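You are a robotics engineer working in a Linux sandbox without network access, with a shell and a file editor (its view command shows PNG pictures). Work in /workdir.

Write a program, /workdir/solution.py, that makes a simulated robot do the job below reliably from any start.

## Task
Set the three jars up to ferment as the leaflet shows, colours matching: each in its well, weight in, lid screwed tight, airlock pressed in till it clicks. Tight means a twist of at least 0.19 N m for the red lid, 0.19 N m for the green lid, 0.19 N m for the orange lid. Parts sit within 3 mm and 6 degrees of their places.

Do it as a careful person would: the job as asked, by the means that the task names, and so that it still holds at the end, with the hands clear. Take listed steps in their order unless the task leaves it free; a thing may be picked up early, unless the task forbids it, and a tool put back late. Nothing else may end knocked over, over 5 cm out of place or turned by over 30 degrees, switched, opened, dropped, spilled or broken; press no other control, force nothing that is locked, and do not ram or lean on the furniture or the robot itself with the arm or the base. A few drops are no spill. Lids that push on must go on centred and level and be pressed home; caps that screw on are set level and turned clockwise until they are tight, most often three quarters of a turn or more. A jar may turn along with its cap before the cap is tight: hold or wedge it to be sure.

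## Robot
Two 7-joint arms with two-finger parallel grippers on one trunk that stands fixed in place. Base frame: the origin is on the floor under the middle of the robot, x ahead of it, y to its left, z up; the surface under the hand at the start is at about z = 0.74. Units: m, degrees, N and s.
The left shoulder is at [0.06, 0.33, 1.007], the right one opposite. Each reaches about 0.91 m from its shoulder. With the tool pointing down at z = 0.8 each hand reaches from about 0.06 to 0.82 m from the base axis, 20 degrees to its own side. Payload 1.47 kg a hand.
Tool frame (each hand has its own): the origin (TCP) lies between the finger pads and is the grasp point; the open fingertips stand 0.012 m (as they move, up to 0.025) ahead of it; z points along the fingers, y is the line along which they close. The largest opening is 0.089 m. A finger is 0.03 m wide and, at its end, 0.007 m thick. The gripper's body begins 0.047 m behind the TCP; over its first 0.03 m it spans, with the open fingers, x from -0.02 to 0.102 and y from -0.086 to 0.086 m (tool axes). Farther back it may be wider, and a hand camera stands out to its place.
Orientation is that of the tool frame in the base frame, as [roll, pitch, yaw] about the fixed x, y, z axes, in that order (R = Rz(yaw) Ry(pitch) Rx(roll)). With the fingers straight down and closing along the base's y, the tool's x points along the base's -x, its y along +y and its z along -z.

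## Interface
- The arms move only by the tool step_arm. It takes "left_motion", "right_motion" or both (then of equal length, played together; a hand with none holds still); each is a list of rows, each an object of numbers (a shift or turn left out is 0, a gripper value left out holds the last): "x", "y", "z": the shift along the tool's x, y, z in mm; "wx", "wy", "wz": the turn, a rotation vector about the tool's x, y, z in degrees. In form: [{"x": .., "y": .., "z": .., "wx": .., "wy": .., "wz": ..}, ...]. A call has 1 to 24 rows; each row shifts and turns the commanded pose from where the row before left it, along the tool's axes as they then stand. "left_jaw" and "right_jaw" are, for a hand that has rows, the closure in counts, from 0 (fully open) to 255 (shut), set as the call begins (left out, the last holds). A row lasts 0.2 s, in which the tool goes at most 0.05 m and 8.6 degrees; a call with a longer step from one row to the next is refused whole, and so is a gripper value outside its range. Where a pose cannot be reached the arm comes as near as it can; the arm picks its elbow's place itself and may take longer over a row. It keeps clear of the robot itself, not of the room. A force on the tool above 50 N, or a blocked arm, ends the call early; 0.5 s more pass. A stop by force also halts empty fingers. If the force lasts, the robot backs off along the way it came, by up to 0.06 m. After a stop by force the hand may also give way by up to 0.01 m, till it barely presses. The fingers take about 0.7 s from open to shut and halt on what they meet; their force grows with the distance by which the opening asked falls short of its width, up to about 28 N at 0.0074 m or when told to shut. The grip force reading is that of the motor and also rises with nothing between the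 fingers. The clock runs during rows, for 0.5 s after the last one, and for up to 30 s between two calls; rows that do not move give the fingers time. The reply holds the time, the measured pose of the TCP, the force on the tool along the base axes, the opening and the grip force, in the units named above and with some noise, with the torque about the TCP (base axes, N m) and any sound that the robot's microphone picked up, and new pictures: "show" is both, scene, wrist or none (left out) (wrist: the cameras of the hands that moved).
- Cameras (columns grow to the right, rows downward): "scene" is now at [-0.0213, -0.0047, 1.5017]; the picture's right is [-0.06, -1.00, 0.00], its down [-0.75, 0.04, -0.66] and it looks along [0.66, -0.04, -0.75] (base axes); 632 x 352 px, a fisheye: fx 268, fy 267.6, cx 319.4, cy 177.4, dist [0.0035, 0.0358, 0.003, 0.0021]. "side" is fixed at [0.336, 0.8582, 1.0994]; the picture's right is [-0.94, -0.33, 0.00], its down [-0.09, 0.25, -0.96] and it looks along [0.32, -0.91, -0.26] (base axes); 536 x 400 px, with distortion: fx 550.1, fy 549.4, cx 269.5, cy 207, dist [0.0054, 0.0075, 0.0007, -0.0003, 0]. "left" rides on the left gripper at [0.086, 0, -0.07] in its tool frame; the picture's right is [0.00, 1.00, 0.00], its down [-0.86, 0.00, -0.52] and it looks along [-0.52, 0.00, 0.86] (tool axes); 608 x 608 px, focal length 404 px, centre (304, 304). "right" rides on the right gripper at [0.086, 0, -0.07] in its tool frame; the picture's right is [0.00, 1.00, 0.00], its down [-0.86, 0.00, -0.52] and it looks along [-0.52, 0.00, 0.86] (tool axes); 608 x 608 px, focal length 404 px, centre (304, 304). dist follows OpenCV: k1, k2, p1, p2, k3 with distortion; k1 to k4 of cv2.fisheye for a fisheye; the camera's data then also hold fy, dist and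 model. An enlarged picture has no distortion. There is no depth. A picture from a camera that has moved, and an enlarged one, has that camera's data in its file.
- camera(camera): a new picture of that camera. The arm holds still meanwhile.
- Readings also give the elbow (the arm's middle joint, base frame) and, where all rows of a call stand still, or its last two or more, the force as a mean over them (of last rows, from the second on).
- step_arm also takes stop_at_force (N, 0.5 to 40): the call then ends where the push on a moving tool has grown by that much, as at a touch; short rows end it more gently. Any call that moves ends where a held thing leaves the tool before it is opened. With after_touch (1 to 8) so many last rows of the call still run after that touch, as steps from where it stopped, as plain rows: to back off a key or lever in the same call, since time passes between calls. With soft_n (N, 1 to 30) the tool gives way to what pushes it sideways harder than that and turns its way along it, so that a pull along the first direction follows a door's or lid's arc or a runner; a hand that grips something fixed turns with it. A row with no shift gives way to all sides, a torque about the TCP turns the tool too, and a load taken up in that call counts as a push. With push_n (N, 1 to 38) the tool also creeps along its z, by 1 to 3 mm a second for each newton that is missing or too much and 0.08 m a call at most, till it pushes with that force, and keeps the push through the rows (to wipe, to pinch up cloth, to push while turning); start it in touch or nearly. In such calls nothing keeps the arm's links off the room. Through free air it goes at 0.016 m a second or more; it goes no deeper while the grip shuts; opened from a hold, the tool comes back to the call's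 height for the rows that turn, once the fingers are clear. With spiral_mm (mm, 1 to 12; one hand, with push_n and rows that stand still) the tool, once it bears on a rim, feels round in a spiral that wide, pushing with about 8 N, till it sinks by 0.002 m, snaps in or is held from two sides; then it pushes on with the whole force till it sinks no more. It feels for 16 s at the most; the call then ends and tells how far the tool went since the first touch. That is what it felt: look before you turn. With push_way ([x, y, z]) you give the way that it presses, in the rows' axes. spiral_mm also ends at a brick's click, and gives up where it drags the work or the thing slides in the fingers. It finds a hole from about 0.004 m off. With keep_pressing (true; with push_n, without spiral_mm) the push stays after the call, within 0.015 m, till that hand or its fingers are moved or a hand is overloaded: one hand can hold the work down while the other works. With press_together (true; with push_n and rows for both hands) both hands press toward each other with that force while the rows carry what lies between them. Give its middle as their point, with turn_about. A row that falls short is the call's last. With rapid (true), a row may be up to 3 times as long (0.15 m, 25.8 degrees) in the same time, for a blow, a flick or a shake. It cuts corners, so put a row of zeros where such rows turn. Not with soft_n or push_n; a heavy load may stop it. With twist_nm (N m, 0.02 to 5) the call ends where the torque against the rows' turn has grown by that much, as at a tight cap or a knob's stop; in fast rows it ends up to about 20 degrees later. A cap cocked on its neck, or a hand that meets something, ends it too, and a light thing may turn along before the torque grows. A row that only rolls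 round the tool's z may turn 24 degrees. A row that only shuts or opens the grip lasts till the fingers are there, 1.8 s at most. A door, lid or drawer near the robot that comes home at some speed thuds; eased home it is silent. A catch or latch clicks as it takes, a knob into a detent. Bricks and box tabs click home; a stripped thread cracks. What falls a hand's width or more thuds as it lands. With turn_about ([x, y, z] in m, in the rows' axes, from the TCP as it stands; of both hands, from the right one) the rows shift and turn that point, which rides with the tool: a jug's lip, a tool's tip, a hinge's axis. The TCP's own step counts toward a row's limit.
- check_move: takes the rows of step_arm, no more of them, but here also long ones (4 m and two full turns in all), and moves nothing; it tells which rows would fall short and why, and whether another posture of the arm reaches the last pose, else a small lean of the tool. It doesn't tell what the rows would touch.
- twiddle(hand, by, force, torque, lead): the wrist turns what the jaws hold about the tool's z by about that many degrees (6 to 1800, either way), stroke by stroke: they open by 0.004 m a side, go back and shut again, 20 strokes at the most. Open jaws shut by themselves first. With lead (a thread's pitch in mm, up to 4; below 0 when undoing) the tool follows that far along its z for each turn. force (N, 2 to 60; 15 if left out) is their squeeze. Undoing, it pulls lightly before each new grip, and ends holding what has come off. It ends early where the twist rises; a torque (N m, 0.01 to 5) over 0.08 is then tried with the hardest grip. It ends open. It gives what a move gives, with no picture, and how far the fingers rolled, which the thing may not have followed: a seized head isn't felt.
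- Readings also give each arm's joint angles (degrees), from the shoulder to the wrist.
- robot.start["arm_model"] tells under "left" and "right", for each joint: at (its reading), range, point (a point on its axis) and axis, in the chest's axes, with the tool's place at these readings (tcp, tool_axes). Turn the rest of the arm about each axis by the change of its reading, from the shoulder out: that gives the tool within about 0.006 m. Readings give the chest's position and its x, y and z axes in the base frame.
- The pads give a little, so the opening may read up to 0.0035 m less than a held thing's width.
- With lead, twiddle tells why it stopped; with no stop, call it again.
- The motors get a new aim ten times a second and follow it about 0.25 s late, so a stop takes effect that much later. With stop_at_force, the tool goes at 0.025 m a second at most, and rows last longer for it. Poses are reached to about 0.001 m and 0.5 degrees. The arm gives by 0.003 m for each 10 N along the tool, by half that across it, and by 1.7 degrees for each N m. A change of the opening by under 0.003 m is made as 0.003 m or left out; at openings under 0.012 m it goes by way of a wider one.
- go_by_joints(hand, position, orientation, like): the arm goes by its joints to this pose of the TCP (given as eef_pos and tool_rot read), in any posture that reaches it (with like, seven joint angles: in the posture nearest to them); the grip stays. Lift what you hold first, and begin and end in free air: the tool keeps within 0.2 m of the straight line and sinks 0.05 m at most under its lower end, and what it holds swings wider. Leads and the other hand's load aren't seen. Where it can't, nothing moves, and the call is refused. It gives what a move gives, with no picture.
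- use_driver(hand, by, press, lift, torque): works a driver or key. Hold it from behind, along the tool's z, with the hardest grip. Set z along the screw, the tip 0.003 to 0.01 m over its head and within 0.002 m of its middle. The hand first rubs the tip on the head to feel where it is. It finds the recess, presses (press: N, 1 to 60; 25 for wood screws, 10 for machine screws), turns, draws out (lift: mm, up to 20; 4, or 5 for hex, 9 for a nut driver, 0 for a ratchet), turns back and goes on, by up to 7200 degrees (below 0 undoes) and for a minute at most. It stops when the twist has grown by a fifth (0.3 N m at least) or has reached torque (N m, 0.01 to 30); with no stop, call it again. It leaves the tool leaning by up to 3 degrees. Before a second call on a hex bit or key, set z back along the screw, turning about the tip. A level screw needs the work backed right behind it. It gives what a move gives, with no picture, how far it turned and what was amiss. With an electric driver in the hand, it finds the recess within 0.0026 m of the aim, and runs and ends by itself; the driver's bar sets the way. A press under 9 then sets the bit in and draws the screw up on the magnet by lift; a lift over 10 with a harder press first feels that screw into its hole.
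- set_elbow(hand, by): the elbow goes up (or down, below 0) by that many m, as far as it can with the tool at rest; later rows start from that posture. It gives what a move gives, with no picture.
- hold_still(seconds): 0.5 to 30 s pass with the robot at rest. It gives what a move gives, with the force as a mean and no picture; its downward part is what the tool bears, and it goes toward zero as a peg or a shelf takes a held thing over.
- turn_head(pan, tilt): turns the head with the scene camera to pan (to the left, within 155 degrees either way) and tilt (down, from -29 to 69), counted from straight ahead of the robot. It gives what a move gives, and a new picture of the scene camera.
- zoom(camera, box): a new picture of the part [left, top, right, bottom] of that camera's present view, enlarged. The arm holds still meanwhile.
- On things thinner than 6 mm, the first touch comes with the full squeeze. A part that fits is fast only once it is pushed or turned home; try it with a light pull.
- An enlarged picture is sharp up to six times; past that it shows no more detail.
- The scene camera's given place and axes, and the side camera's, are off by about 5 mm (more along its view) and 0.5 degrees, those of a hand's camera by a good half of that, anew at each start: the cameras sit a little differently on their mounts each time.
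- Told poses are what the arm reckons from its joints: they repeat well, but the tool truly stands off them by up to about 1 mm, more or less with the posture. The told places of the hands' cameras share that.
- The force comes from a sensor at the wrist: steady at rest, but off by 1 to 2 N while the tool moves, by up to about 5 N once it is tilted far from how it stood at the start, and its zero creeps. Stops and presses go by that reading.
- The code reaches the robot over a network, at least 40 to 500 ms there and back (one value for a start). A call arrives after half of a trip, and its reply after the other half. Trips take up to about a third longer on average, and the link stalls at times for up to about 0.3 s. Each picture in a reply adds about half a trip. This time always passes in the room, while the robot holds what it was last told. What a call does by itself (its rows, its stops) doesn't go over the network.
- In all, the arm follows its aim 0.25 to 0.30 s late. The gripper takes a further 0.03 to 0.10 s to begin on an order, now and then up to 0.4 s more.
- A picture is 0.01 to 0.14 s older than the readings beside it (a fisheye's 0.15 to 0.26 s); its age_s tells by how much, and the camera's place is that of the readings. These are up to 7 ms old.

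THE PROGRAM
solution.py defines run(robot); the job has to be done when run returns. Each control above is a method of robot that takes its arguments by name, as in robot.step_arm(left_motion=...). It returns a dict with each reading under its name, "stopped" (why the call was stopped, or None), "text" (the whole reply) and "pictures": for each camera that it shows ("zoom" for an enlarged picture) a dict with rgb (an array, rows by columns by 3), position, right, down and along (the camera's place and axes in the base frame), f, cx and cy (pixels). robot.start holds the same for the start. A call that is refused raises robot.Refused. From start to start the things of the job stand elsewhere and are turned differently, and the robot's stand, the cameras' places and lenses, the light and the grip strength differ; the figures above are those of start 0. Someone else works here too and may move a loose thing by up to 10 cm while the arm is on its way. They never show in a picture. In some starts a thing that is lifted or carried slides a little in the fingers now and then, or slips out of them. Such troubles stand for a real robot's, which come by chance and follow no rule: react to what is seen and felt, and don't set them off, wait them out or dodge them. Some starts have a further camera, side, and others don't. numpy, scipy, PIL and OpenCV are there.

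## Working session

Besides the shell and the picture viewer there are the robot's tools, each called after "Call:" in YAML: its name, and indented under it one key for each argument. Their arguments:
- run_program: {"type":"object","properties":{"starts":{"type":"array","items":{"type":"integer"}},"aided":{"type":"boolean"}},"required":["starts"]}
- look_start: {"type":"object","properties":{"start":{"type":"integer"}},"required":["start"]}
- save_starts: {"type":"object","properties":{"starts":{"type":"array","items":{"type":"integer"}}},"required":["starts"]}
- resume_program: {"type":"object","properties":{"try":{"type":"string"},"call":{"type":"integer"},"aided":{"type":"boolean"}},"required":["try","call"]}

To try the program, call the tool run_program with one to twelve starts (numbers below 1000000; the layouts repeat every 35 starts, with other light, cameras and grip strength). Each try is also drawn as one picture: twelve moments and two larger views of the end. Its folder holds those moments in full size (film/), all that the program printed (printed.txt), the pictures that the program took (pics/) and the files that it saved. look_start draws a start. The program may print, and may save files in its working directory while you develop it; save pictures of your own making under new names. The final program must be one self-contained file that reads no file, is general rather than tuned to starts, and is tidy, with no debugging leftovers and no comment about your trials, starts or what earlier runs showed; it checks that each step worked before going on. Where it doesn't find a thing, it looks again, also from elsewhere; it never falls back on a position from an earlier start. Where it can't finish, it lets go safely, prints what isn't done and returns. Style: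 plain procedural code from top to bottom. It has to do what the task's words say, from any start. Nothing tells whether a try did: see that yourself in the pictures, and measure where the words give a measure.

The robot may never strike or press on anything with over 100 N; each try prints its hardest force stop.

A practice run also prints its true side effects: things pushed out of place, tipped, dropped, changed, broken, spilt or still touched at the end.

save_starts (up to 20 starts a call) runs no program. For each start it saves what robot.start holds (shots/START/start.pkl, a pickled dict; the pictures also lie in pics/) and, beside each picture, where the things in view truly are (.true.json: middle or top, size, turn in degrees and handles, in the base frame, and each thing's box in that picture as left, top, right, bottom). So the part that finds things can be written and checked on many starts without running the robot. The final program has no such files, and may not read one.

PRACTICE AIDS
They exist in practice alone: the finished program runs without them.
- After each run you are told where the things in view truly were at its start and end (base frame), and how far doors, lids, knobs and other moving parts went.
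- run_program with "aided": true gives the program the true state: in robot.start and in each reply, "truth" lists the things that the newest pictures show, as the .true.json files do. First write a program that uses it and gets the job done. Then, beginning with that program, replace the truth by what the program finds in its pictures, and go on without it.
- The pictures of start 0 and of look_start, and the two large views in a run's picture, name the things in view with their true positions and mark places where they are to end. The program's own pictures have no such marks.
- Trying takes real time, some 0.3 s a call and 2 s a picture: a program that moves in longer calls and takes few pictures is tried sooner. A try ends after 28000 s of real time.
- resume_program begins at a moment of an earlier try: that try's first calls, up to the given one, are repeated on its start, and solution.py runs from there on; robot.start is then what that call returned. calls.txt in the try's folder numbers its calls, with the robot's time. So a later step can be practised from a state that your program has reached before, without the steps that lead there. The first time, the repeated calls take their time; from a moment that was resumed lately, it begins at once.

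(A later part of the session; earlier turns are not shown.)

```bash
cd /workdir/dev; awk '/LOOK weight_is_in True orange/{p=1} /LOOK lid_is_tight False green/{p=0} p' /workdir/runs/044_start214/log.txt | cut -c1-150 | grep -v "^  PIC" | sed 's/ q .*stopped.*/ STOP/; s/ q .*//' | head -100
```

```text
# LOOK weight_is_in True orange weight [ 0.6839 -0.1568  0.818 ] tilt 0.0 sc 0.90 sup 1.00 err [-0.1 -1.8  0. ] true tilt 0 z 0.818
302 555.4 r 0.4191 -0.5997 1.0014 | -179.8 0.0 -36.9 F -0.5 -0.4 0.1 T 0.06 -0.06 0.0 g 0.0173
303 559.6 r 0.6263 0.0186 0.9048 | 179.9 -11.7 31.6 F -0.8 -0.4 -0.3 T 0.07 -0.1 0.01 g 0.0173
  refind red mouth [0.684  0.0531 0.7467] tilt 0.0 sc 0.68 sup 1.00 err [-0.  -1.9 -1.3] true tilt 0 z 0.748
# LOOK lid_is_tight False red
305 563.0 r 0.6059 -0.4468 0.9075 | 180.0 -15.1 -11.9 F -0.3 -0.4 0.0 T 0.06 -0.05 0.01 g 0.0888
  refind red lid [ 0.6542 -0.1857  0.856 ] tilt 0.0 sc 0.00 sup 0.00 err [ 49.2 262.3 116. ] true tilt 0 z 0.74
  refind red lid [ 0.6547 -0.0823  0.856 ] tilt 0.0 sc 0.00 sup 0.00 err [ 49.7 365.7 116. ] true tilt 0 z 0.74
  refind red lid [0.654  0.0231 0.856 ] tilt 0.0 sc 0.00 sup 0.00 err [ 49.  471.1 116. ] true tilt 0 z 0.74
# locate right True red lid [ 0.6035 -0.4483  0.74  ] tilt 0.0 sc 0.91 sup 0.87 err [-1.5 -0.3  0. ] true tilt 0 z 0.74
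# grip red lid right off -3 lean 27 cost 5 direct
307 564.6 r 0.5989 -0.4481 0.9076 | 180.0 -26.9 -15.0 F -0.6 -0.3 0.3 T 0.06 -0.05 0.03 g 0.08
308 569.5 r 0.5996 -0.448 0.7999 | 179.9 -26.8 -15.0 F -0.1 -0.2 0.2 T 0.06 0.0 0.02 g 0.08
310 570.6 r 0.5995 -0.448 0.8001 | 179.9 -26.8 -15.0 F -0.2 -0.3 -0.1 T 0.05 -0.03 0.02 g 0.08
311 572.6 r 0.5994 -0.4484 0.7684 | 179.9 -26.8 -15.0 F -0.4 -0.3 0.1 T 0.04 -0.06 0.01 g 0.08
312 574.3 r 0.599 -0.4486 0.7686 | -180.0 -27.2 -15.1 F -0.3 -0.5 -0.2 T 0.06 -0.04 0.03 g 0.0595
# picked red lid [ 0.6027 -0.4493  0.74  ] tilt 0.0 sc 0.91 sup 0.87 err [-2.3 -0.3  0. ] true tilt 0 z 0.74
313 577.4 r 0.599 -0.4479 0.8192 | -180.0 -27.2 -15.1 F -0.4 -0.3 -0.5 T 0.05 -0.07 0.02 g 0.0595
# inspect [-9.7  0.9 27.4] lean 27.2 best 0.67 err [-2.5 -0.8 -0.5] true tilt 0 z 0.791
315 584.0 r 0.5509 -0.1519 0.8193 | 179.9 -27.0 45.7 F -0.4 -0.5 -0.4 T 0.07 -0.05 0.01 g 0.0595
316 587.0 r 0.5283 -0.0039 0.8185 | -179.9 -27.0 76.3 F 0.0 -0.5 -0.3 T 0.07 0.0 -0.01 g 0.0595
317 589.3 r 0.5283 -0.0036 0.9078 | 180.0 -27.2 76.7 F -0.3 -0.6 -0.3 T 0.11 -0.05 -0.01 g 0.0595
318 592.4 r 0.6809 0.049 0.9084 | 179.7 -27.1 76.5 F -0.2 -0.5 0.0 T 0.05 0.0 -0.02 g 0.0595
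# inspect [-8.9  0.7 27.4] lean 27.2 best 0.86 err [ 0.7 -2.7 -0.1] true tilt 1 z 0.879
320 593.9 r 0.6821 0.0487 0.9094 | 179.7 -27.2 76.5 F -0.4 -0.5 -0.4 T 0.09 -0.04 -0.03 g 0.0595
321 596.8 r 0.6824 0.0504 0.8854 | 179.5 -27.3 76.5 F -0.7 -0.7 0.5 T 0.08 -0.09 -0.04 g 0.0595 STOP
322 597.6 r 0.682 0.0498 0.8882 | 179.7 -27.2 76.5 F -0.7 -0.5 -0.3 T 0.09 -0.08 -0.05 g 0.0595
# inspect [-10.2   0.5  27.3] lean 27.2 best 0.87 err [ 0.4 -2.   0.3] true tilt 1 z 0.859
324 599.5 r 0.6825 0.0509 0.8908 | 179.8 -27.3 76.7 F 0.0 -0.7 -0.5 T 0.12 0.01 0.01 g 0.0595
325 601.2 r 0.6825 0.0504 0.8836 | 179.9 -27.3 76.6 F -0.4 -0.3 -0.3 T 0.07 -0.04 -0.02 g 0.0595 STOP
326 602.0 r 0.6827 0.0501 0.8904 | 179.8 -27.3 76.6 F -0.6 -0.5 -0.2 T 0.1 -0.07 -0.04 g 0.0595
327 603.0 r 0.6828 0.0482 0.8902 | 179.9 -27.4 76.6 F -0.5 -0.4 0.0 T 0.06 -0.05 -0.03 g 0.0595
328 604.4 r 0.682 0.0486 0.8846 | 179.8 -27.4 76.6 F 0.8 -0.4 0.2 T 0.09 -0.05 -0.03 g 0.0595 STOP
329 605.4 r 0.6823 0.0485 0.8899 | -179.6 -27.2 76.4 F -0.3 -0.5 -0.1 T 0.08 -0.02 -0.02 g 0.0595
330 606.3 r 0.6815 0.0503 0.8901 | -179.7 -27.2 76.4 F 0.0 -0.3 0.0 T 0.05 0.02 0.0 g 0.0595
331 607.9 r 0.6822 0.05 0.8838 | 179.9 -27.4 76.5 F 1.3 -0.2 0.8 T 0.08 -0.12 -0.01 g 0.0595 STOP
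332 608.8 r 0.6817 0.0501 0.89 | -179.8 -27.3 76.4 F -0.1 -0.8 0.0 T 0.1 -0.01 0.0 g 0.0595
333 610.5 r 0.6843 0.0495 0.891 | -179.9 -27.3 76.4 F -0.4 -0.5 -0.2 T 0.08 -0.03 -0.01 g 0.0595
334 612.0 r 0.6835 0.0498 0.8835 | -179.9 -27.3 76.4 F -0.3 -0.8 0.0 T 0.12 -0.03 0.0 g 0.0595 STOP
335 613.0 r 0.6838 0.0496 0.8898 | -179.9 -27.3 76.4 F -0.3 -0.2 -0.1 T 0.04 -0.03 -0.01 g 0.0595
# inspect [-9.4  0.5 27.3] lean 27.2 best 0.86 err [ 1.2 -2.5  0.2] true tilt 0 z 0.861
337 614.8 r 0.683 0.0511 0.8899 | -179.9 -27.3 76.4 F -0.4 -0.6 -0.3 T 0.11 -0.03 -0.01 g 0.0595
338 616.2 r 0.6833 0.0512 0.8838 | -179.9 -27.3 76.4 F -0.9 -0.9 0.1 T 0.12 -0.1 -0.04 g 0.0595 STOP
339 617.1 r 0.6832 0.0513 0.8902 | -179.9 -27.3 76.4 F -0.3 -0.6 -0.2 T 0.08 -0.03 -0.01 g 0.0595
340 617.9 r 0.682 0.0476 0.8903 | -179.9 -27.4 76.5 F -0.5 -0.3 -0.3 T 0.05 -0.05 -0.04 g 0.0595
341 619.4 r 0.6821 0.047 0.8851 | -179.9 -27.3 76.4 F -0.4 -0.7 0.4 T 0.09 -0.02 0.0 g 0.0595 STOP
342 620.3 r 0.6822 0.047 0.8905 | -179.9 -27.3 76.4 F -0.5 -0.5 -0.7 T 0.1 -0.07 -0.03 g 0.0595
343 621.4 r 0.6821 0.0501 0.8897 | -179.9 -27.3 76.4 F -0.5 -0.7 0.1 T 0.07 -0.03 -0.01 g 0.0595
344 623.0 r 0.6819 0.0505 0.8841 | 179.7 -27.4 76.6 F -0.1 -0.6 -0.1 T 0.07 0.0 0.01 g 0.0595 STOP
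345 623.8 r 0.6821 0.0506 0.8895 | 179.6 -26.9 77.1 F -0.5 -0.8 0.1 T 0.1 -0.05 -0.03 g 0.0595
346 624.7 r 0.6834 0.048 0.8893 | 179.7 -26.9 77.1 F -0.1 -0.5 -0.4 T 0.09 -0.01 0.0 g 0.0595
347 626.2 r 0.6834 0.0481 0.8844 | 179.8 -27.4 76.5 F -0.4 -0.5 0.2 T 0.05 -0.03 -0.02 g 0.0595 STOP
348 627.1 r 0.6838 0.0478 0.8902 | 179.8 -27.4 76.5 F -0.4 -0.7 -0.1 T 0.09 -0.02 -0.02 g 0.0595
349 628.0 r 0.6836 0.0499 0.8894 | 179.8 -27.4 76.5 F -0.3 -0.2 -0.2 T 0.03 -0.03 -0.01 g 0.0595
350 629.4 r 0.6836 0.0502 0.884 | 179.9 -27.3 76.5 F -0.7 -1.1 0.1 T 0.09 0.0 0.01 g 0.0595 STOP
351 630.3 r 0.6836 0.0504 0.8894 | 179.8 -27.4 76.6 F -0.5 -0.4 -0.2 T 0.06 -0.05 -0.02 g 0.0595
352 631.3 r 0.6806 0.0491 0.8896 | -179.9 -27.1 76.7 F -0.4 -0.1 0.0 T 0.03 -0.03 -0.02 g 0.0595
353 632.8 r 0.6812 0.0486 0.8849 | 179.9 -27.2 76.7 F -0.4 -1.0 0.5 T 0.12 -0.01 0.0 g 0.0595 STOP
354 633.7 r 0.6816 0.0486 0.8898 | 179.9 -27.2 76.7 F -0.7 -0.6 -0.4 T 0.1 -0.08 -0.04 g 0.0595
# PRINT The red lid: it does not go into its place.
# RECOVER
355 635.1 r 0.6814 0.0487 0.8896 | 179.9 -27.2 76.7 F -0.5 -0.9 -0.3 T 0.14 -0.05 -0.01 g 0.0595
356 642.8 r 0.6807 0.0487 0.909 | 179.9 -27.2 76.7 F -0.5 -0.7 -0.4 T 0.12 -0.07 -0.02 g 0.0595
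# inspect [-10.    0.5  27.3] lean 27.2 best 0.85 err [ 1.1 -1.9  0.2] true tilt 0 z 0.88
358 646.9 r 0.5368 0.0586 0.9085 | 179.9 -27.0 39.1 F -0.4 -0.1 -0.1 T 0.02 -0.02 -0.01 g 0.0595
359 652.4 r 0.5365 0.0576 0.7905 | 179.8 -27.0 39.2 F -0.4 -0.4 -0.4 T 0.06 -0.05 0.0 g 0.0595
360 654.3 r 0.5358 0.058 0.7685 | 179.8 -27.0 39.2 F -0.5 -0.3 0.3 T 0.09 -0.04 0.02 g 0.0595 STOP
361 656.0 r 0.5358 0.058 0.7685 | 179.8 -27.0 39.1 F -0.4 -0.7 -0.1 T 0.1 -0.05 0.03 g 0.08
362 658.0 r 0.5361 0.0576 0.9063 | 179.9 -27.0 39.1 F -0.2 -0.7 -0.5 T 0.11 -0.04 0.03 g 0.08
# put down red lid [0.5389 0.0597 0.7397] tilt 0.3 sc 0.91 sup 0.87 err [-1.1 -2.2 -0.3] true tilt 0 z 0.74
363 659.3 r 0.5359 0.0579 0.9059 | 179.9 -27.0 39.1 F -0.4 -0.4 -0.3 T 0.07 -0.06 0.01 g 0.08
364 660.2 r 0.536 0.0579 0.906 | 179.9 -27.0 39.1 F -0.4 -0.4 -0.2 T 0.05 -0.04 0.01 g 0.08
365 662.2 r 0.6235 0.0164 0.9076 | -179.9 -12.0 31.7 F -0.2 -0.5 -0.1 T 0.09 -0.02 0.01 g 0.08
  refind red mouth [0.6839 0.0535 0.747 ] tilt 0.0 sc 0.71 sup 1.00 err [-0.1 -1.5 -1. ] true tilt 0 z 0.748
# LOOK lid_is_tight False red
367 663.9 r 0.5378 0.0597 0.906 | 179.8 -14.8 39.0 F -0.7 -0.7 0.2 T 0.09 -0.09 0.01 g 0.0888
  refind red lid [ 0.6542 -0.1857  0.856 ] tilt 0.0 sc 0.00 sup 0.00 err [ 114.2 -247.7  116. ] true tilt 0 z 0.74
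  refind red lid [ 0.6547 -0.0823  0.856 ] tilt 0.0 sc 0.00 sup 0.00 err [ 114.7 -144.3  116. ] true tilt 0 z 0.74
  refind red lid [0.6549 0.0766 0.853 ] tilt 0.0 sc 0.09 sup 0.09 err [114.9  14.6 113. ] true tilt 0 z 0.74
# locate right True red lid [0.5383 0.0611 0.74  ] tilt 0.0 sc 0.89 sup 0.86 err [-1.7 -0.9  0. ] true tilt 0 z 0.74
# grip red lid right off 6 lean 12 cost 1 direct
369 666.1 r 0.5386 0.0621 0.9061 | -179.7 -12.1 44.7 F -0.3 -0.6 0.3 T 0.1 -0.03 0.01 g 0.08
370 671.8 r 0.5391 0.062 0.8004 | -179.7 -12.0 45.1 F -0.5 -0.4 0.0 T 0.07 -0.07 0.0 g 0.08
372 672.8 r 0.5402 0.061 0.8007 | -179.7 -12.0 45.1 F -0.6 -0.3 -0.1 T 0.05 -0.08 0.01 g 0.08
373 674.9 r 0.541 0.0605 0.7668 | -179.7 -12.0 45.1 F -0.7 -0.4 0.2 T 0.07 -0.08 0.0 g 0.08
374 676.3 r 0.541 0.0605 0.767 | -179.7 -12.0 45.1 F -0.6 -0.5 0.3 T 0.08 -0.07 0.0 g 0.0605
# picked red lid [0.5394 0.0601 0.74  ] tilt 0.0 sc 0.89 sup 0.86 err [-1.6 -0.9  0. ] true tilt 0 z 0.74
375 679.5 r 0.5405 0.0612 0.8307 | 179.9 -11.8 45.2 F 0.1 -0.6 -0.4 T 0.1 0.01 0.02 g 0.0605
# inspect [-7.   0.7 25.9] lean 12.0 best 0.93 err [-0.1 -1.4 -0.1] true tilt 1 z 0.803
377 682.5 r 0.5644 0.0712 0.8301 | -179.9 -12.2 76.5 F -0.6 -0.4 -0.2 T 0.06 -0.07 -0.01 g 0.0605
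378 683.8 r 0.5642 0.0712 0.9072 | 179.9 -11.9 76.4 F -0.6 -0.7 -0.1 T 0.13 -0.07 -0.02 g 0.0605
379 686.4 r 0.6836 0.0552 0.9069 | 179.9 -11.9 76.5 F -0.6 -0.3 0.2 T 0.05 -0.07 -0.01 g 0.0605
# inspect [-7.1  0.6 26.2] lean 12.0 best 0.92 err [ 0.9 -1.5 -1.2] true tilt 1 z 0.88
381 688.2 r 0.6834 0.0553 0.9069 | 179.8 -11.9 76.5 F -0.6 -0.6 -0.2 T 0.1 -0.07 -0.01 g 0.0605
382 691.4 r 0.6845 0.0552 0.8752 | 180.0 -11.9 76.4 F -0.2 -0.5 0.7 T 0.12 0.05 -0.01 g 0.0605 STOP
383 693.0 r 0.6845 0.0552 0.8753 | 179.9 -11.9 76.4 F -0.3 -0.4 0.2 T 0.06 -0.01 0.0 g 0.0739
384 693.9 r 0.6846 0.055 0.8663 | 179.9 -11.9 76.4 F -0.2 -0.4 -0.1 T 0.07 -0.01 -0.01 g 0.0739
385 hold_still
386 696.8 r 0.685 0.0547 0.8662 | -179.9 -12.0 76.6 F 0.8 -0.3 2.4 T 0.1 0.06 0.02 g 0.06
387 698.3 r 0.6851 0.0546 0.8662 | -179.9 -12.0 76.5 F -1.2 -2.1 7.3 T -0.04 0.12 0.03 g 0.06
```

```bash
cd /workdir/dev; wc -l p*.py; cat p1_motion.py
```

```text
  245 p1_motion.py
  326 p2_vision.py
  270 p3_finding.py
  390 p4_handling.py
  294 p5_steps.py
   22 pic.py
   36 prof.py
 1583 total
"""Sets three jars up to ferment: jars into their wells, then weights, lids and airlocks."""
import itertools
import math

import cv2
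import numpy as np
from scipy.optimize import least_squares
from scipy.spatial.transform import Rotation

COLOURS = ("red", "green", "orange")
UP = np.array([0.0, 0.0, 1.0])

# The robot. A hand's attitude is its heading (where its camera side points) and its lean from
# straight down toward that heading, so the fingers always close along a level line.
SIDE = {"left": 1.0, "right": -1.0}
SHOULDER = {"left": np.array([0.06, 0.33, 1.007]), "right": np.array([0.06, -0.33, 1.007])}
OTHER = {"left": "right", "right": "left"}
TCP, CAMERA = np.zeros(3), np.array([0.086, 0.0, -0.07])
FULL_GAP = 0.089
# The least distance from the wrist to the shoulder at which the arm still moves freely.
FOLDED = 0.185
# How far the aim of a pushing hand is shifted along x, y and z for each N that is amiss.
GIVE = np.array([0.0003, 0.0003, 0.0005])

# Heights above the table and sizes of the parts, in m.
TABLE = 0.74
BOARD_TOP, WELL_FLOOR, WELL_PITCH = 0.028, 0.008, 0.105
JAR_HEIGHT, JAR_RADIUS, VEG_TOP = 0.108, 0.0315, 0.070
WEIGHT_HEIGHT, KNOB_WIDTH = 0.022, 0.014
LID_HEIGHT, LID_RADIUS = 0.020, 0.030
AIRLOCK_HEIGHT, AIRLOCK_FOOT = 0.083, 0.012
RIM = TABLE + WELL_FLOOR + JAR_HEIGHT

state = {}


class Trouble(Exception):
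    """A step did not go as it should."""


def at(point, z):
    return np.array([point[0], point[1], z], float)


def apart(a, b):
    return math.hypot(a[0] - b[0], a[1] - b[1])


def way(degrees):
    return np.array([math.cos(math.radians(degrees)), math.sin(math.radians(degrees)), 0.0])


def wrap(degrees):
    return (degrees + 180.0) % 360.0 - 180.0


# ---------------------------------------------------------------------------------------- moving

def call(name, **given):
    """Runs a control of the robot, keeps its readings and counts the clicks that were heard."""
    try:
        reply = getattr(state["robot"], name)(**given)
    except state["robot"].Refused as refusal:
        raise Trouble(f"{name} was refused: {refusal}")
    if "left_eef_pos" in reply:
        state["reading"] = reply
    state["clicks"] += any(sound in reply["text"].partition("heard:")[2] for sound in ("snap", "click"))
    return reply


def reading(hand, name):
    return np.array(state["reading"][f"{hand}_{name}"], float)


def measured(hand):
    return reading(hand, "eef_pos"), Rotation.from_euler("xyz", reading(hand, "tool_rot"), degrees=True).as_matrix()


def load(hand, point=TCP):
    """The force on the tool, and as a fourth value the twist about the upright line through a point of it."""
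    force = reading(hand, "contact_force")
    torque = reading(hand, "wrist_torque") - np.cross(measured(hand)[1] @ point, force)
    return np.append(force, torque[2])


def attitude(heading, lean):
    return Rotation.from_euler("xyz", [180.0, -lean, heading], degrees=True).as_matrix()


def righting_lean(axis):
    """The lean at which this direction of the tool frame points up."""
    return math.degrees(math.atan2(axis[0], -axis[2]))


def bearing(hand, point):
    """The heading that points from the shoulder to the point."""
    return math.degrees(math.atan2(point[1] - SHOULDER[hand][1], point[0] - SHOULDER[hand][0]))


def stretch(hand, tcp, heading, lean):
    """How far the wrist is from the shoulder."""
    z = attitude(heading, lean)[:, 2]
    to_shoulder = SHOULDER[hand] - (tcp - 0.247 * z)
    along = to_shoulder @ z
    return math.hypot(along, np.linalg.norm(to_shoulder - along * z) - 0.076)


def in_reach(hand, tcp, heading, lean, limit=0.630):
    return FOLDED <= stretch(hand, tcp, heading, lean) <= limit


def stretches(hand, *poses):
    """The stretches along the straight moves through these poses, each of x, y, z, heading and lean."""
    between = np.concatenate([np.linspace(first, second, 8)[1:] for first, second in zip(poses, poses[1:])])
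    return [stretch(hand, pose[:3], pose[3], pose[4]) for pose in between]


def drawn_in(hand, tcp, heading, lean, limit):
    """The place, moved toward the shoulder as far as the arm's reach requires."""
    places = [tcp - back * way(bearing(hand, tcp)) for back in np.arange(0.0, 0.15, 0.005)]
    return next((place for place in places if stretch(hand, place, heading, lean) <= limit), tcp)


def least_lean(hand, tcp, off_heading=0.0, limit=0.630):
    for lean in range(60):
        if in_reach(hand, tcp, bearing(hand, tcp) + off_heading, lean, limit):
            return float(lean)
    raise Trouble("it is out of reach")


def fingertip(gap):
    """The middle between the fingertips in the tool frame: they advance as they close."""
    return np.array([0.0, 0.0, math.sqrt(0.055 ** 2 - (0.0355 - (FULL_GAP - gap) / 2) ** 2) - 0.030])


def place_of(hand, point=TCP):
    """Where a point of the tool frame is commanded to be."""
    aim = state[hand]
    return aim["position"] + aim["axes"] @ point


def follow_reading(hand, share):
    """Draws the record of the commanded pose toward the measured one."""
    aim = state[hand]
    position, axes = measured(hand)
    shift = position - aim["position"]
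    turn = Rotation.from_matrix(axes @ aim["axes"].T).as_rotvec()
    aim["position"] = aim["position"] + shift * (1.0 if np.linalg.norm(shift) > 0.0016 else share)
    turn = turn * (1.0 if np.linalg.norm(turn) > 0.012 else share)
    aim["axes"] = Rotation.from_rotvec(turn).as_matrix() @ aim["axes"]


def move(hand, goal, heading=None, lean=None, point=TCP, step=0.04, turn=7.0, gap=None, free=True, **options):
    """Takes a point of the tool frame straight to the goal. A free move has to arrive; any other may be stopped."""
    aim = state[hand]
    start, heading0, lean0 = place_of(hand, point), aim["heading"], aim["lean"]
    heading = heading0 if heading is None else heading
    lean = lean0 if lean is None else lean
    swing = math.hypot(heading - heading0, lean - lean0)
    length = np.linalg.norm(goal - start) + math.radians(swing) * np.linalg.norm(point)
    count = max(1, math.ceil(length / step), math.ceil(swing / turn))
    if gap is not None:
        options[f"{hand}_jaw"] = int(round(255 * (1 - gap / FULL_GAP)))

    def pose_at(share):
        h, l = heading0 + share * (heading - heading0), lean0 + share * (lean - lean0)
        axes = attitude(h, l)
        return {"position": start + share * (goal - start) - axes @ point, "axes": axes, "heading": h, "lean": l}

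    for first in range(0, count, 24):
        last, rows = min(first + 24, count), []
        for k in range(first, last):
            pose = pose_at((k + 1) / count)
            shift = aim["axes"].T @ (pose["position"] - aim["position"]) * 1000
            roll = Rotation.from_matrix(aim["axes"].T @ pose["axes"]).as_rotvec(degrees=True)
            rows.append(dict(zip(("x", "y", "z", "wx", "wy", "wz"), map(float, [*shift, *roll]))))
            aim = pose
        reply = call("step_arm", **{f"{hand}_motion": rows}, **options)
        position, axes = measured(hand)

        def miss(pose):
            off = Rotation.from_matrix(axes @ pose["axes"].T).magnitude()
            return np.linalg.norm(position - pose["position"]) + 0.1 * off

        short = miss(aim) > 0.008
        if reply["stopped"] or (short and free):
            aim = min((pose_at(s) for s in np.linspace(first / count, last / count, 200)), key=miss)
        state[hand] = aim
        if "now the measured one" in (reply["stopped"] or ""):
            follow_reading(hand, 1.0)
        elif free:
            follow_reading(hand, 0.2)
        if "left the tool" in (reply["stopped"] or ""):
            raise Trouble("it slipped out of the fingers")
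        if free and (reply["stopped"] or short):
            raise Trouble(f"the {hand} arm did not get through: {reply['stopped'] or 'out of reach'}")
        if reply["stopped"]:
            break
    return reply


def lower(hand, z, point, force, step=0.005, **options):
    """Lowers a point of the tool to a height, or until it meets something; gives the height reached."""
    move(hand, at(place_of(hand, point), z), point=point, step=step, free=False, stop_at_force=force, **options)
    return place_of(hand, point)[2]


def press(hand, zero, most, depth):
    """Presses down in small steps, giving way sideways, till it clicks, bears with so many N or has gone so deep."""
    clicks, floor, force = state["clicks"], place_of(hand)[2] - depth, load(hand) - zero
    while state["clicks"] == clicks and force[2] < most and place_of(hand)[2] > floor:
        move(hand, place_of(hand) + at(GIVE * force[:3], -0.002), step=0.0015, free=False)
        force = load(hand) - zero
    move(hand, measured(hand)[0], step=0.004, free=False)


def lift(hand, z, point=TCP, step=0.03, **options):
    return move(hand, at(place_of(hand, point), z), point=point, step=step, **options)


def set_gap(hand, gap, **options):
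    """Sets the fingers and gives the opening that they reach."""
    jaw = {f"{hand}_motion": [{"z": 0.0}] * 3, f"{hand}_jaw": int(round(255 * (1 - gap / FULL_GAP)))}
    call("step_arm", **jaw, **options)
    return float(reading(hand, "finger_gap"))


def swing_to(hand, position, heading, lean):
    """Goes by the joints into the plain elbow-up posture."""
    like = [-SIDE[hand] * bearing(hand, position), 0.0, 0.0, 110.0, 0.0, 70.0, 0.0]
    reply = call("go_by_joints", hand=hand, position=[float(v) for v in position],
                 orientation=[180.0, -float(lean), float(heading)], like=like)
    state[hand] = dict(position=np.array(position, float), axes=attitude(heading, lean), heading=heading, lean=lean)
    follow_reading(hand, 0.0)
    if reply["stopped"]:
        raise Trouble(f"the {hand} arm did not get through: {reply['stopped']}")


def travel(hand, goal, heading, lean, height, point=TCP, **options):
    """Up to a clear height, across, and down to the goal."""
    if place_of(hand, point)[2] < height - 0.003:
        lift(hand, height, point)
    move(hand, at(goal, max(height, goal[2])), heading, lean, point, **options)
    if goal[2] < height - 0.003:
        move(hand, goal, point=point)
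```

```bash
cd /workdir/dev; cat p4_handling.py
```

```text
# -------------------------------------------------------------------------------------- handling

# How a part is taken, standing and fallen: the point of the tool that goes onto its axis, that
# point's height above its foot, its width there, and the opening on the way in.
STANDING = {
    "jar": (TCP, 0.078, 0.0625, FULL_GAP),
    "weight": (fingertip(KNOB_WIDTH), 0.0165, KNOB_WIDTH, 0.036),
    "lid": (fingertip(0.060) - [0.006, 0.0, 0.0], 0.0, 0.060, 0.080),
    "airlock": (TCP, 0.073, 0.0325, 0.055),
}
BY_ITS_BODY, BY_ITS_CAP = (TCP, 0.055, 0.028, 0.044), (TCP, 0.080, 0.0325, 0.046)
BY_ITS_NECK = (fingertip(0.016) - [0.0, 0.0, 0.008], 0.016, 0.016, 0.028)
BY_ITS_ENDS = (TCP + [0.0, 0.0, 0.003], AIRLOCK_HEIGHT / 2, AIRLOCK_HEIGHT, FULL_GAP)
FALLEN = {
    "jar": [(TCP, 0.060, 0.0625, FULL_GAP)],
    "weight": [(TCP, 0.010, 0.041, 0.062)],
    "lid": [(TCP, 0.012, 0.060, 0.080)],
    "airlock": [BY_ITS_BODY, BY_ITS_CAP, BY_ITS_NECK, BY_ITS_ENDS],
}
# The leans between which the camera and the wrist stay off the table when the fingers are at it.
LEAST_LEAN, MOST_LEAN = -30, 60
# How the hand stands when it places a part: the TCP's height above the jar, the heading off the
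# bearing, the least lean, and how much more lean than is needed will still do.
PLACING = {
    "jar": (0.90, 0, 15, 30),
    "weight": (0.912, 0, 0, 3),
    "lid": (0.907, 45, 0, 15),
    "airlock": (0.965, 0, 20, 55),
}
# How far a part may come to hang lower when it slides or swivels in the fingers: it is carried that much over things.
SAG = {"jar": 0.03, "weight": 0.014, "lid": 0.024, "airlock": 0.014}
# Steps ahead and to the side by which a part feels for its seat.
FEELERS = ((0, 0), (1, 0), (-1, 0), (0, 1), (0, -1), (2, 0), (-2, 0), (1, 1), (-1, -1), (1, -1), (-1, 1))


def worker(thing):
    """The hand that places this part."""
    if thing["kind"] == "weight":
        return min(SIDE, key=lambda hand: apart(SHOULDER[hand], well_of(thing)))
    return "left" if thing["kind"] == "jar" else "right"


def needed_lean(thing):
    z, off_heading, least, _ = PLACING[thing["kind"]]
    return max(least, least_lean(worker(thing), at(well_of(thing), z), off_heading, 0.638))


def obstacles(but):
    """Upright cylinders that hold everything but this thing, as rows of x, y, radius and top."""
    first, centre, last = (state["wells"][colour]["foot"] for colour in COLOURS)
    along = (last - first) / np.linalg.norm(last - first)
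    board = [(s, 0.0, 0.056) for s in np.linspace(-0.115, 0.115, 11)]
    board += itertools.product((-0.149, 0.149), (-0.034, 0.034), [0.024])
    discs = [(*(centre + s * along + t * np.cross(along, UP))[:2], radius, centre[2]) for s, t, radius in board]
    discs += state["fixtures"]
    for thing in known(but):
        for radius, height in rings(thing):
            x, y, z = thing["foot"] + height * thing["axis"]
            discs.append((x, y, radius, z + radius * math.hypot(*thing["axis"][:2])))
    return np.array(discs)


def fingers(gap):
    """Points on the fingers, in the tool frame."""
    levels = ((fingertip(gap)[2], 0.007), (0.0, 0.015), (-0.025, 0.03))
    return np.array([(x, side * (gap / 2 + out), z) for z, thickness in levels for x in (-0.015, 0.015)
                     for side in (-1, 1) for out in (0.0, thickness)])


def whole_hand(gap):
    """Points on the fingers, the gripper's body, its camera and the wrist, in the tool frame."""
    body = itertools.product((-0.02, 0.02), np.linspace(-0.086, 0.086, 9), (-0.047, -0.077))
    camera = itertools.product(np.linspace(0.04, 0.102, 4), (-0.025, 0.0, 0.025), (-0.047, -0.09))
    wrist = itertools.product((-0.05, 0.0), (-0.05, 0.0, 0.05), np.linspace(-0.11, -0.29, 7))
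    return np.concatenate([fingers(gap), [*body, *camera, *wrist]])


def clearance(points, discs):
    beside = np.linalg.norm(points[:, None, :2] - discs[:, :2], axis=2) - discs[:, 2]
    return np.maximum(beside, points[:, None, 2] - discs[:, 3]).min(initial=1.0)


def best_grip(thing):
    """The grip with room around it that is fit to place the part, or else to put it down better, or None."""
    kind, standing = thing["kind"], thing["axis"][2] > 0.7
    holds = [STANDING[kind]] if standing else FALLEN[kind]
    lowest, need, hover = hull(thing)[:, 2].min(), needed_lean(thing), ceiling()
    discs = obstacles(thing)
    discs = discs[discs[:, 3] > lowest + 0.003]
    toward = math.degrees(math.atan2(thing["axis"][1], thing["axis"][0]))
    leans = need + np.arange(0, 36, 5) if standing else np.arange(LEAST_LEAN, MOST_LEAN + 1, 10)
    grips = []
    for hold, hand, turn, lean in itertools.product(holds, SIDE, range(0, 360, 15), leans):
        point, height, width, opening = hold
        off_heading = wrap(toward + turn - bearing(hand, middle(thing)))
        heading = bearing(hand, middle(thing)) + off_heading
        axes = attitude(heading, lean)
        tcp = thing["foot"] + height * thing["axis"] - axes @ point
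        tcp[2] = max(tcp[2], lowest + 0.003 - (fingers(width) @ axes[2]).min())
        askew = abs(math.degrees(math.asin(min(1.0, abs(thing["axis"] @ axes[:, 1])))) - 90 * (hold is BY_ITS_ENDS))
        if abs(off_heading) > 155 or askew > 16 or not in_reach(hand, at(tcp, hover), heading, lean, 0.638):
            continue
        spare = righting_lean(thing["axis"] @ axes) - need
        direct = hand == worker(thing) and -4 < spare <= PLACING[kind][3] and (standing or hold is BY_ITS_BODY)
        room = clearance(tcp + whole_hand(opening) @ axes.T, discs)
        cost = 100 * (not direct) + abs(off_heading) / 10 + 3 * askew
        cost += np.interp(room, (-0.1, 0.0, 0.002, 0.02), (2500, 300, 90, 0))
        if kind == "airlock" and not direct:
            cost += abs(lean) / 3 + 40 * (hold is BY_ITS_ENDS)
        else:
            cost += abs(spare) / 3 + 60 * (spare + need < -20)
        cost += 60 * sum(old["height"] == height and abs(wrap(old["heading"] - heading)) < 20 for old in thing["tried"])
        grips.append(dict(hand=hand, tcp=tcp, heading=heading, lean=float(lean), height=height, width=width,
                          opening=opening, direct=direct, room=room, cost=cost))
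    return min(grips, key=lambda grip: grip["cost"], default=None)


def taker(thing):
    grip = best_grip(thing)
    return grip["hand"] if grip else min(SIDE, key=lambda hand: apart(SHOULDER[hand], thing["foot"]))


def in_hand(hand, pose, share):
    """A gripped thing's foot and axis in the tool frame. The fingers centre it: a share of its offset remains."""
    position, axes = measured(hand)
    height, (x, y, z) = pose["grip"]["height"], pose["axis"] @ axes
    axis = np.array([x, round(y), z]) / math.hypot(x, round(y), z)
    return (pose["foot"] + height * pose["axis"] - position) @ axes * [1, share, 1] - height * axis, axis


def pick(thing, grip):
    """Closes the hand on the thing, after a last look from just above it."""
    hand, above = grip["hand"], min(ceiling(), hull(thing)[:, 2].max() + 0.04)
    thing["tried"].append(grip)
    go_over(hand, at(grip["tcp"], ceiling()), grip["heading"], grip["lean"], gap=grip["opening"])
    if lower(hand, above, TCP, 6, step=0.01) > above + 0.003:
        raise Trouble("something is in the hand's way")
    picture = photograph(hand)
    pose = search([picture], [thing], grid(0.03, 0.001))
    if pose["score"] < 0.3 or apart(pose["foot"], thing["foot"]) > 0.006:
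        raise Trouble("it is no longer there")
    pose = fit([picture], pose)
    sound = pose["support"] > LIKELY and abs(pose["foot"][2] - thing["foot"][2]) < 0.008
    pose = levelled(picture, pose, thing["foot"][2]) if sound else thing
    tcp = grip["tcp"] + pose["foot"] - thing["foot"]
    thing["foot"] = pose["foot"]
    move(hand, at(tcp, above))
    if lower(hand, tcp[2], TCP, 6) > tcp[2] + 0.003:
        raise Trouble("the fingers met something")
    if abs(set_gap(hand, 0.0) - grip["width"]) > 0.005:
        thing["missed"].append(middle(thing))
        raise Trouble("the fingers did not close on it")
    thing.update(grip=grip, tried=[], merit=LIKELY)
    thing["held"] = in_hand(hand, thing, 0.0)
    state["held"] = thing


def as_held(hand, thing):
    """The held thing in the base frame."""
    position, axes = measured(hand)
    return dict(thing, foot=position + axes @ thing["held"][0], axis=axes @ thing["held"][1])


def still_held(hand, thing):
    return reading(hand, "finger_gap") > thing["grip"]["width"] - 0.007


def inspect(hand, thing):
    """Looks whether the held thing has slid or swivelled. Gives its foot in the tool frame and its righting lean."""
    picture = photograph(hand)
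    if not still_held(hand, thing):
        raise Trouble("it slipped out of the fingers")
    pivot, expected = measured(hand)[1][:, 1], as_held(hand, thing)
    places = middle(expected) + grid(0.024, 0.003, picture["along"][None])
    shifts = grid(0.026, 0.001, picture["down"][None])
    # A round outline looks the same when tilted as far the other way, and an airlock shows little else than its cap.
    most, doubt = (20, 0.15) if thing["kind"] == "airlock" else (45, 0.06)
    guesses, found = [(expected, []), (expected, [pivot])], []
    for angle in range(-36, 37, 12):
        axis = Rotation.from_rotvec(angle * pivot, degrees=True).apply(expected["axis"])
        guess = search([picture], [posed(expected, place, axis) for place in places], shifts)
        guesses += [(guess, [pivot])] if angle else [(guess, []), (guess, [pivot])]
    for guess, turns in guesses:
        pose = fit([picture], guess, turns, (8, 4, 2))
        shift = middle(pose) - middle(expected)
        swivel = math.degrees(math.acos(np.clip(pose["axis"] @ expected["axis"], -1.0, 1.0)))
        slid = np.linalg.norm(shift) > 0.002 or swivel > 4
        if swivel < most:
            merit = pose["support"] - 0.04 * slid - doubt * len(turns) - 100 * max(abs(shift @ pivot) - 0.002, 0)
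            found.append((merit, slid, pose))
    merit, slid, pose = max(found, key=lambda entry: entry[0])
    if merit > (LIKELY if slid else thing["merit"] - 0.05):
        thing.update(held=in_hand(hand, pose, 0.5), merit=merit)
    return thing["held"][0], righting_lean(thing["held"][1])


def load_points(thing):
    """Points on the hand and on the thing that it holds, in the tool's axes and counted from the thing's foot."""
    foot, axis = thing["held"]
    return np.concatenate([whole_hand(thing["grip"]["width"]) - foot, hull(dict(thing, foot=np.zeros(3), axis=axis))])


def carry(hand, thing, goal, heading, lean):
    """Takes the held thing's foot over the goal, low over the table and round what stands on it."""
    foot, aim = thing["held"][0], state[hand]
    start, discs = place_of(hand, foot), obstacles(thing)
    attitudes = np.linspace((aim["heading"], aim["lean"]), (heading, lean), 4)
    offsets = np.concatenate([load_points(thing) @ attitude(*angles).T for angles in attitudes])
    low = TABLE + 0.05 - offsets[:, 2].min()
    needed = discs[:, 3] + SAG[thing["kind"]] - offsets[:, None, 2]
    point, disc = np.nonzero(needed > low)
    spots, radii, needed = discs[disc, :2] - offsets[point, :2], discs[disc, 2] + 0.015, needed[point, disc]

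    def safe_height(here, there):
        line = (there - here)[:2]
        share = np.clip((spots - here[:2]) @ line / (line @ line + 1e-9), 0.0, 1.0)
        return needed[np.linalg.norm(spots - here[:2] - share[:, None] * line, axis=1) < radii].max(initial=low)

    routes = []
    detours = [np.array([x, y, 0.0]) for x in np.arange(0.46, 0.81, 0.035) for y in np.arange(-0.49, 0.5, 0.035)]
    for via in [goal, *detours]:
        first = safe_height(start, via)
        second = max(first, safe_height(via, goal))
        cost = apart(start, via) * (1 + 25 * (first - low)) + apart(via, goal) * (1.05 + 25 * (second - low))
        routes.append((cost, via, first, second))
    for limit, (_, via, first, second) in itertools.product((0.640, 0.646), sorted(routes, key=lambda route: route[0])):
        stops = [[*at(place, z) - attitude(heading, lean) @ foot, heading, lean]
                 for place, z in ((via, first), (via, second), (goal, second))]
        along = stretches(hand, [*at(start, first) - aim["axes"] @ foot, aim["heading"], aim["lean"]], *stops)
        if min(along) >= FOLDED - 0.015 and max(along) <= limit:
            break
    else:
        raise Trouble("there is no way to carry it")
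    lift(hand, max(first, start[2]), foot, step=0.01)
    foot, _ = inspect(hand, thing)
    travel(hand, at(via, first), heading, lean, first, foot, step=0.014, turn=4.0)
    if via is not goal:
        travel(hand, at(goal, second), heading, lean, second, foot, step=0.014)


def release(hand, gap, gently_to=0.0):
    """Opens the fingers and takes the hand up and clear, slowly as far as the given height."""
    thing, state["held"] = state["held"], None
    if thing:
        thing.update(as_held(hand, thing))
    set_gap(hand, gap)
    if place_of(hand)[2] < gently_to:
        lift(hand, gently_to, step=0.003)
    top = at(place_of(hand), max(ceiling(), place_of(hand)[2]))
    move(hand, drawn_in(hand, top, state[hand]["heading"], state[hand]["lean"], 0.644), step=0.02)


def free_spot(hand, thing, lean, off_heading):
    """The roomiest spot for the held thing's foot that both this hand and the thing's worker reach, or None."""
    discs, points, here = obstacles(thing), load_points(thing), place_of(hand, thing["held"][0])
    other, spots = worker(thing), []
    for x, y in itertools.product(np.arange(0.46, 0.63, 0.02), np.arange(-0.4, 0.41, 0.02)):
        heading, hover = bearing(hand, (x, y)) + off_heading, np.array([x, y, ceiling()])
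        if in_reach(hand, hover, heading, lean, 0.62) and in_reach(other, hover, bearing(other, hover), 0.0, 0.62):
            offsets = points @ attitude(heading, lean).T
            spot = np.array([x, y, TABLE - offsets[:, 2].min()])
            room = clearance(spot + offsets, discs[discs[:, 3] > TABLE])
            spots.append((min(room, 0.05) - 0.03 * apart(spot, here), spot))
    room, spot = max(spots, key=lambda entry: entry[0], default=(0.0, None))
    return spot if room > 0 else None


def put_down(hand, thing):
    """Puts the held thing on a free spot, as upright as the hand can turn it and so that it is easily taken."""
    righting = righting_lean(thing["held"][1])
    lean = min(righting, MOST_LEAN) if righting > -20 and thing["kind"] != "airlock" else thing["grip"]["lean"]
    if {"jar": 20, "lid": 60}.get(thing["kind"], 90) < righting - lean < 90:
        # It would topple from that slant, so it is laid on its side, to be taken anew.
        lean = righting - 90.5
    options = []
    for off_heading in (0, 45, -45, 90, -90, 135, -135):
        spot = free_spot(hand, thing, lean, off_heading)
        if spot is not None:
            heading = bearing(hand, spot) + off_heading
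            grip = best_grip(dict(thing, foot=spot, axis=attitude(heading, lean) @ thing["held"][1]))
            options.append((abs(off_heading) / 6 + (grip["cost"] if grip else 1000), spot, heading))
    if not options:
        raise Trouble("there is no free spot for it")
    _, spot, heading = min(options, key=lambda option: option[0])
    carry(hand, thing, spot, heading, lean)
    lower(hand, spot[2] - 0.004, thing["held"][0], 3)
    release(hand, thing["grip"]["opening"])


def drag_clear(thing):
    """Draws a thing that lies too close to others into the open, with the shut fingertips pressing on its top."""
    points, discs, hover = hull(thing), obstacles(thing), ceiling()
    discs = discs[discs[:, 3] > points[:, 2].min() + 0.003]
    top = points[points[:, 2] > points[:, 2].max() - 0.003].mean(0)
    pulls, ways = [], []
    for heading in range(0, 360, 15):
        path = np.arange(0.01, 0.125, 0.01)[:, None] * way(heading)
        rooms = np.minimum([clearance(points + pull, discs) for pull in path], 0.04)
        merit = rooms.mean() + 3 * rooms.min() - 0.1 * apart(top + path[-1], (0.55, 0.0))
        pulls.append((merit, path[max(rooms.argmax(), 3)]))
    pull = max(pulls, key=lambda entry: entry[0])[1]
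    for hand, off_heading, lean in itertools.product(SIDE, range(-150, 151, 15), (0, 15, 30, 45)):
        heading, corner = bearing(hand, top) + off_heading, fingertip(0.0) - [0.015 * (lean > 0), 0.0, 0.0]
        axes = attitude(heading, lean)
        if all(in_reach(hand, at(place - axes @ corner, hover), heading, lean, 0.638) for place in (top, top + pull)):
            offsets = (whole_hand(0.0) - corner) @ axes.T
            room = min(clearance(top + share * pull + offsets, discs) for share in (0.0, 0.5, 1.0))
            ways.append((min(room, 0.01) - 1e-4 * lean - 2e-5 * abs(off_heading), hand, heading, lean, corner))
    if not ways:
        raise Trouble("it is out of reach")
    _, hand, heading, lean, corner = max(ways, key=lambda entry: entry[0])
    thing.update(tried=[], drags=thing["drags"] + 1)
    go_over(hand, at(top - attitude(heading, lean) @ corner, hover), heading, lean, gap=0.0)
    zero, z = load(hand), lower(hand, top[2] - 0.008, corner, 3)
    if z > top[2] + 0.008:
        raise Trouble("the fingers met something")
    for place in np.linspace(top, top + pull, round(np.linalg.norm(pull) / 0.005)):
        force = (load(hand) - zero)[:3]
        if np.linalg.norm(force[:2]) > 10:
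            break
        z += GIVE[2] * (force[2] - 4)
        move(hand, at(place, z), point=corner, step=0.003, free=False)
    thing["foot"] = thing["foot"] + at(place_of(hand, corner) - top, 0.0) / 2
    release(hand, 0.0)


def fetch(thing, there=False):
    """Gets the thing into its worker's hand, by way of the table where it needs a new grip. There: it was just seen."""
    for _ in range(4):
        if not there:
            find(thing)
        grip, there = best_grip(thing), False
        if not grip:
            raise Trouble("it is out of reach")
        flat = thing["kind"] in ("weight", "lid") or thing["axis"][2] < 0.5
        loose = flat and hull(thing)[:, 2].min() < TABLE + BOARD_TOP + 0.01
        if loose and (grip["room"] < -0.002 * thing["drags"] or len(thing["tried"]) >= 2):
            drag_clear(thing)
            continue
        pick(thing, grip)
        if grip["direct"]:
            return grip["hand"]
        put_down(grip["hand"], thing)
    raise Trouble("there is no good grip on it")


def seat(hand, thing, place, above, home, spacing, push=0.0):
    """Lowers the held thing into its place, with a push of so many N, and feels round where it stops short of home."""
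    heading, least = bearing(hand, place) + PLACING[thing["kind"]][1], needed_lean(thing)
    carry(hand, thing, place, heading, max(righting_lean(thing["held"][1]), least))
    if abs(reading(hand, "joint angles")[0]) > 150:
        raise Trouble("the shoulder is too near the end of its range")
    for number, (ahead, aside) in enumerate(FEELERS):
        if number in (0, 1, 5):
            foot, lean = inspect(hand, thing)
            if not -8 < lean - least < PLACING[thing["kind"]][3] + 6:
                raise Trouble("it has swivelled in the fingers")
        spot = place + spacing * (ahead * way(heading) + aside * way(heading + 90))
        move(hand, at(spot, max(above, place_of(hand, foot)[2])), lean=max(lean, least - 3), point=foot)
        zero = load(hand)
        depth = lower(hand, home[0], foot, 3, step=0.003) - home[0]
        if push and depth > 0.001:
            press(hand, zero, push, depth + 0.003)
        if place_of(hand, foot)[2] < home[1]:
            return foot
        lift(hand, max(above, place_of(hand, foot)[2] + 0.005), foot, step=0.01)
    raise Trouble("it does not go into its place")


def recover():
    """Puts down what the working hand still holds, and takes the hand clear."""
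    hand, thing = state["hand"], state["held"]
    if thing and set_gap(hand, 0.0) and still_held(hand, thing):
        try:
            put_down(hand, thing)
        except Trouble as trouble:
            print(f"It could not be put on a free spot: {trouble}.")
    thing = state["held"]
    if thing and still_held(hand, thing):
        lower(hand, TABLE, thing["held"][0], 3)
    elif thing:
        thing.update(foot=at(place_of(hand), TABLE), axis=UP)
        state["held"] = None
    squeezing = reading(hand, "grip_force") > 5
    try:
        release(hand, min(FULL_GAP, float(reading(hand, "finger_gap")) + 0.005 * squeezing))
    except Trouble:
        unlock(hand)
```

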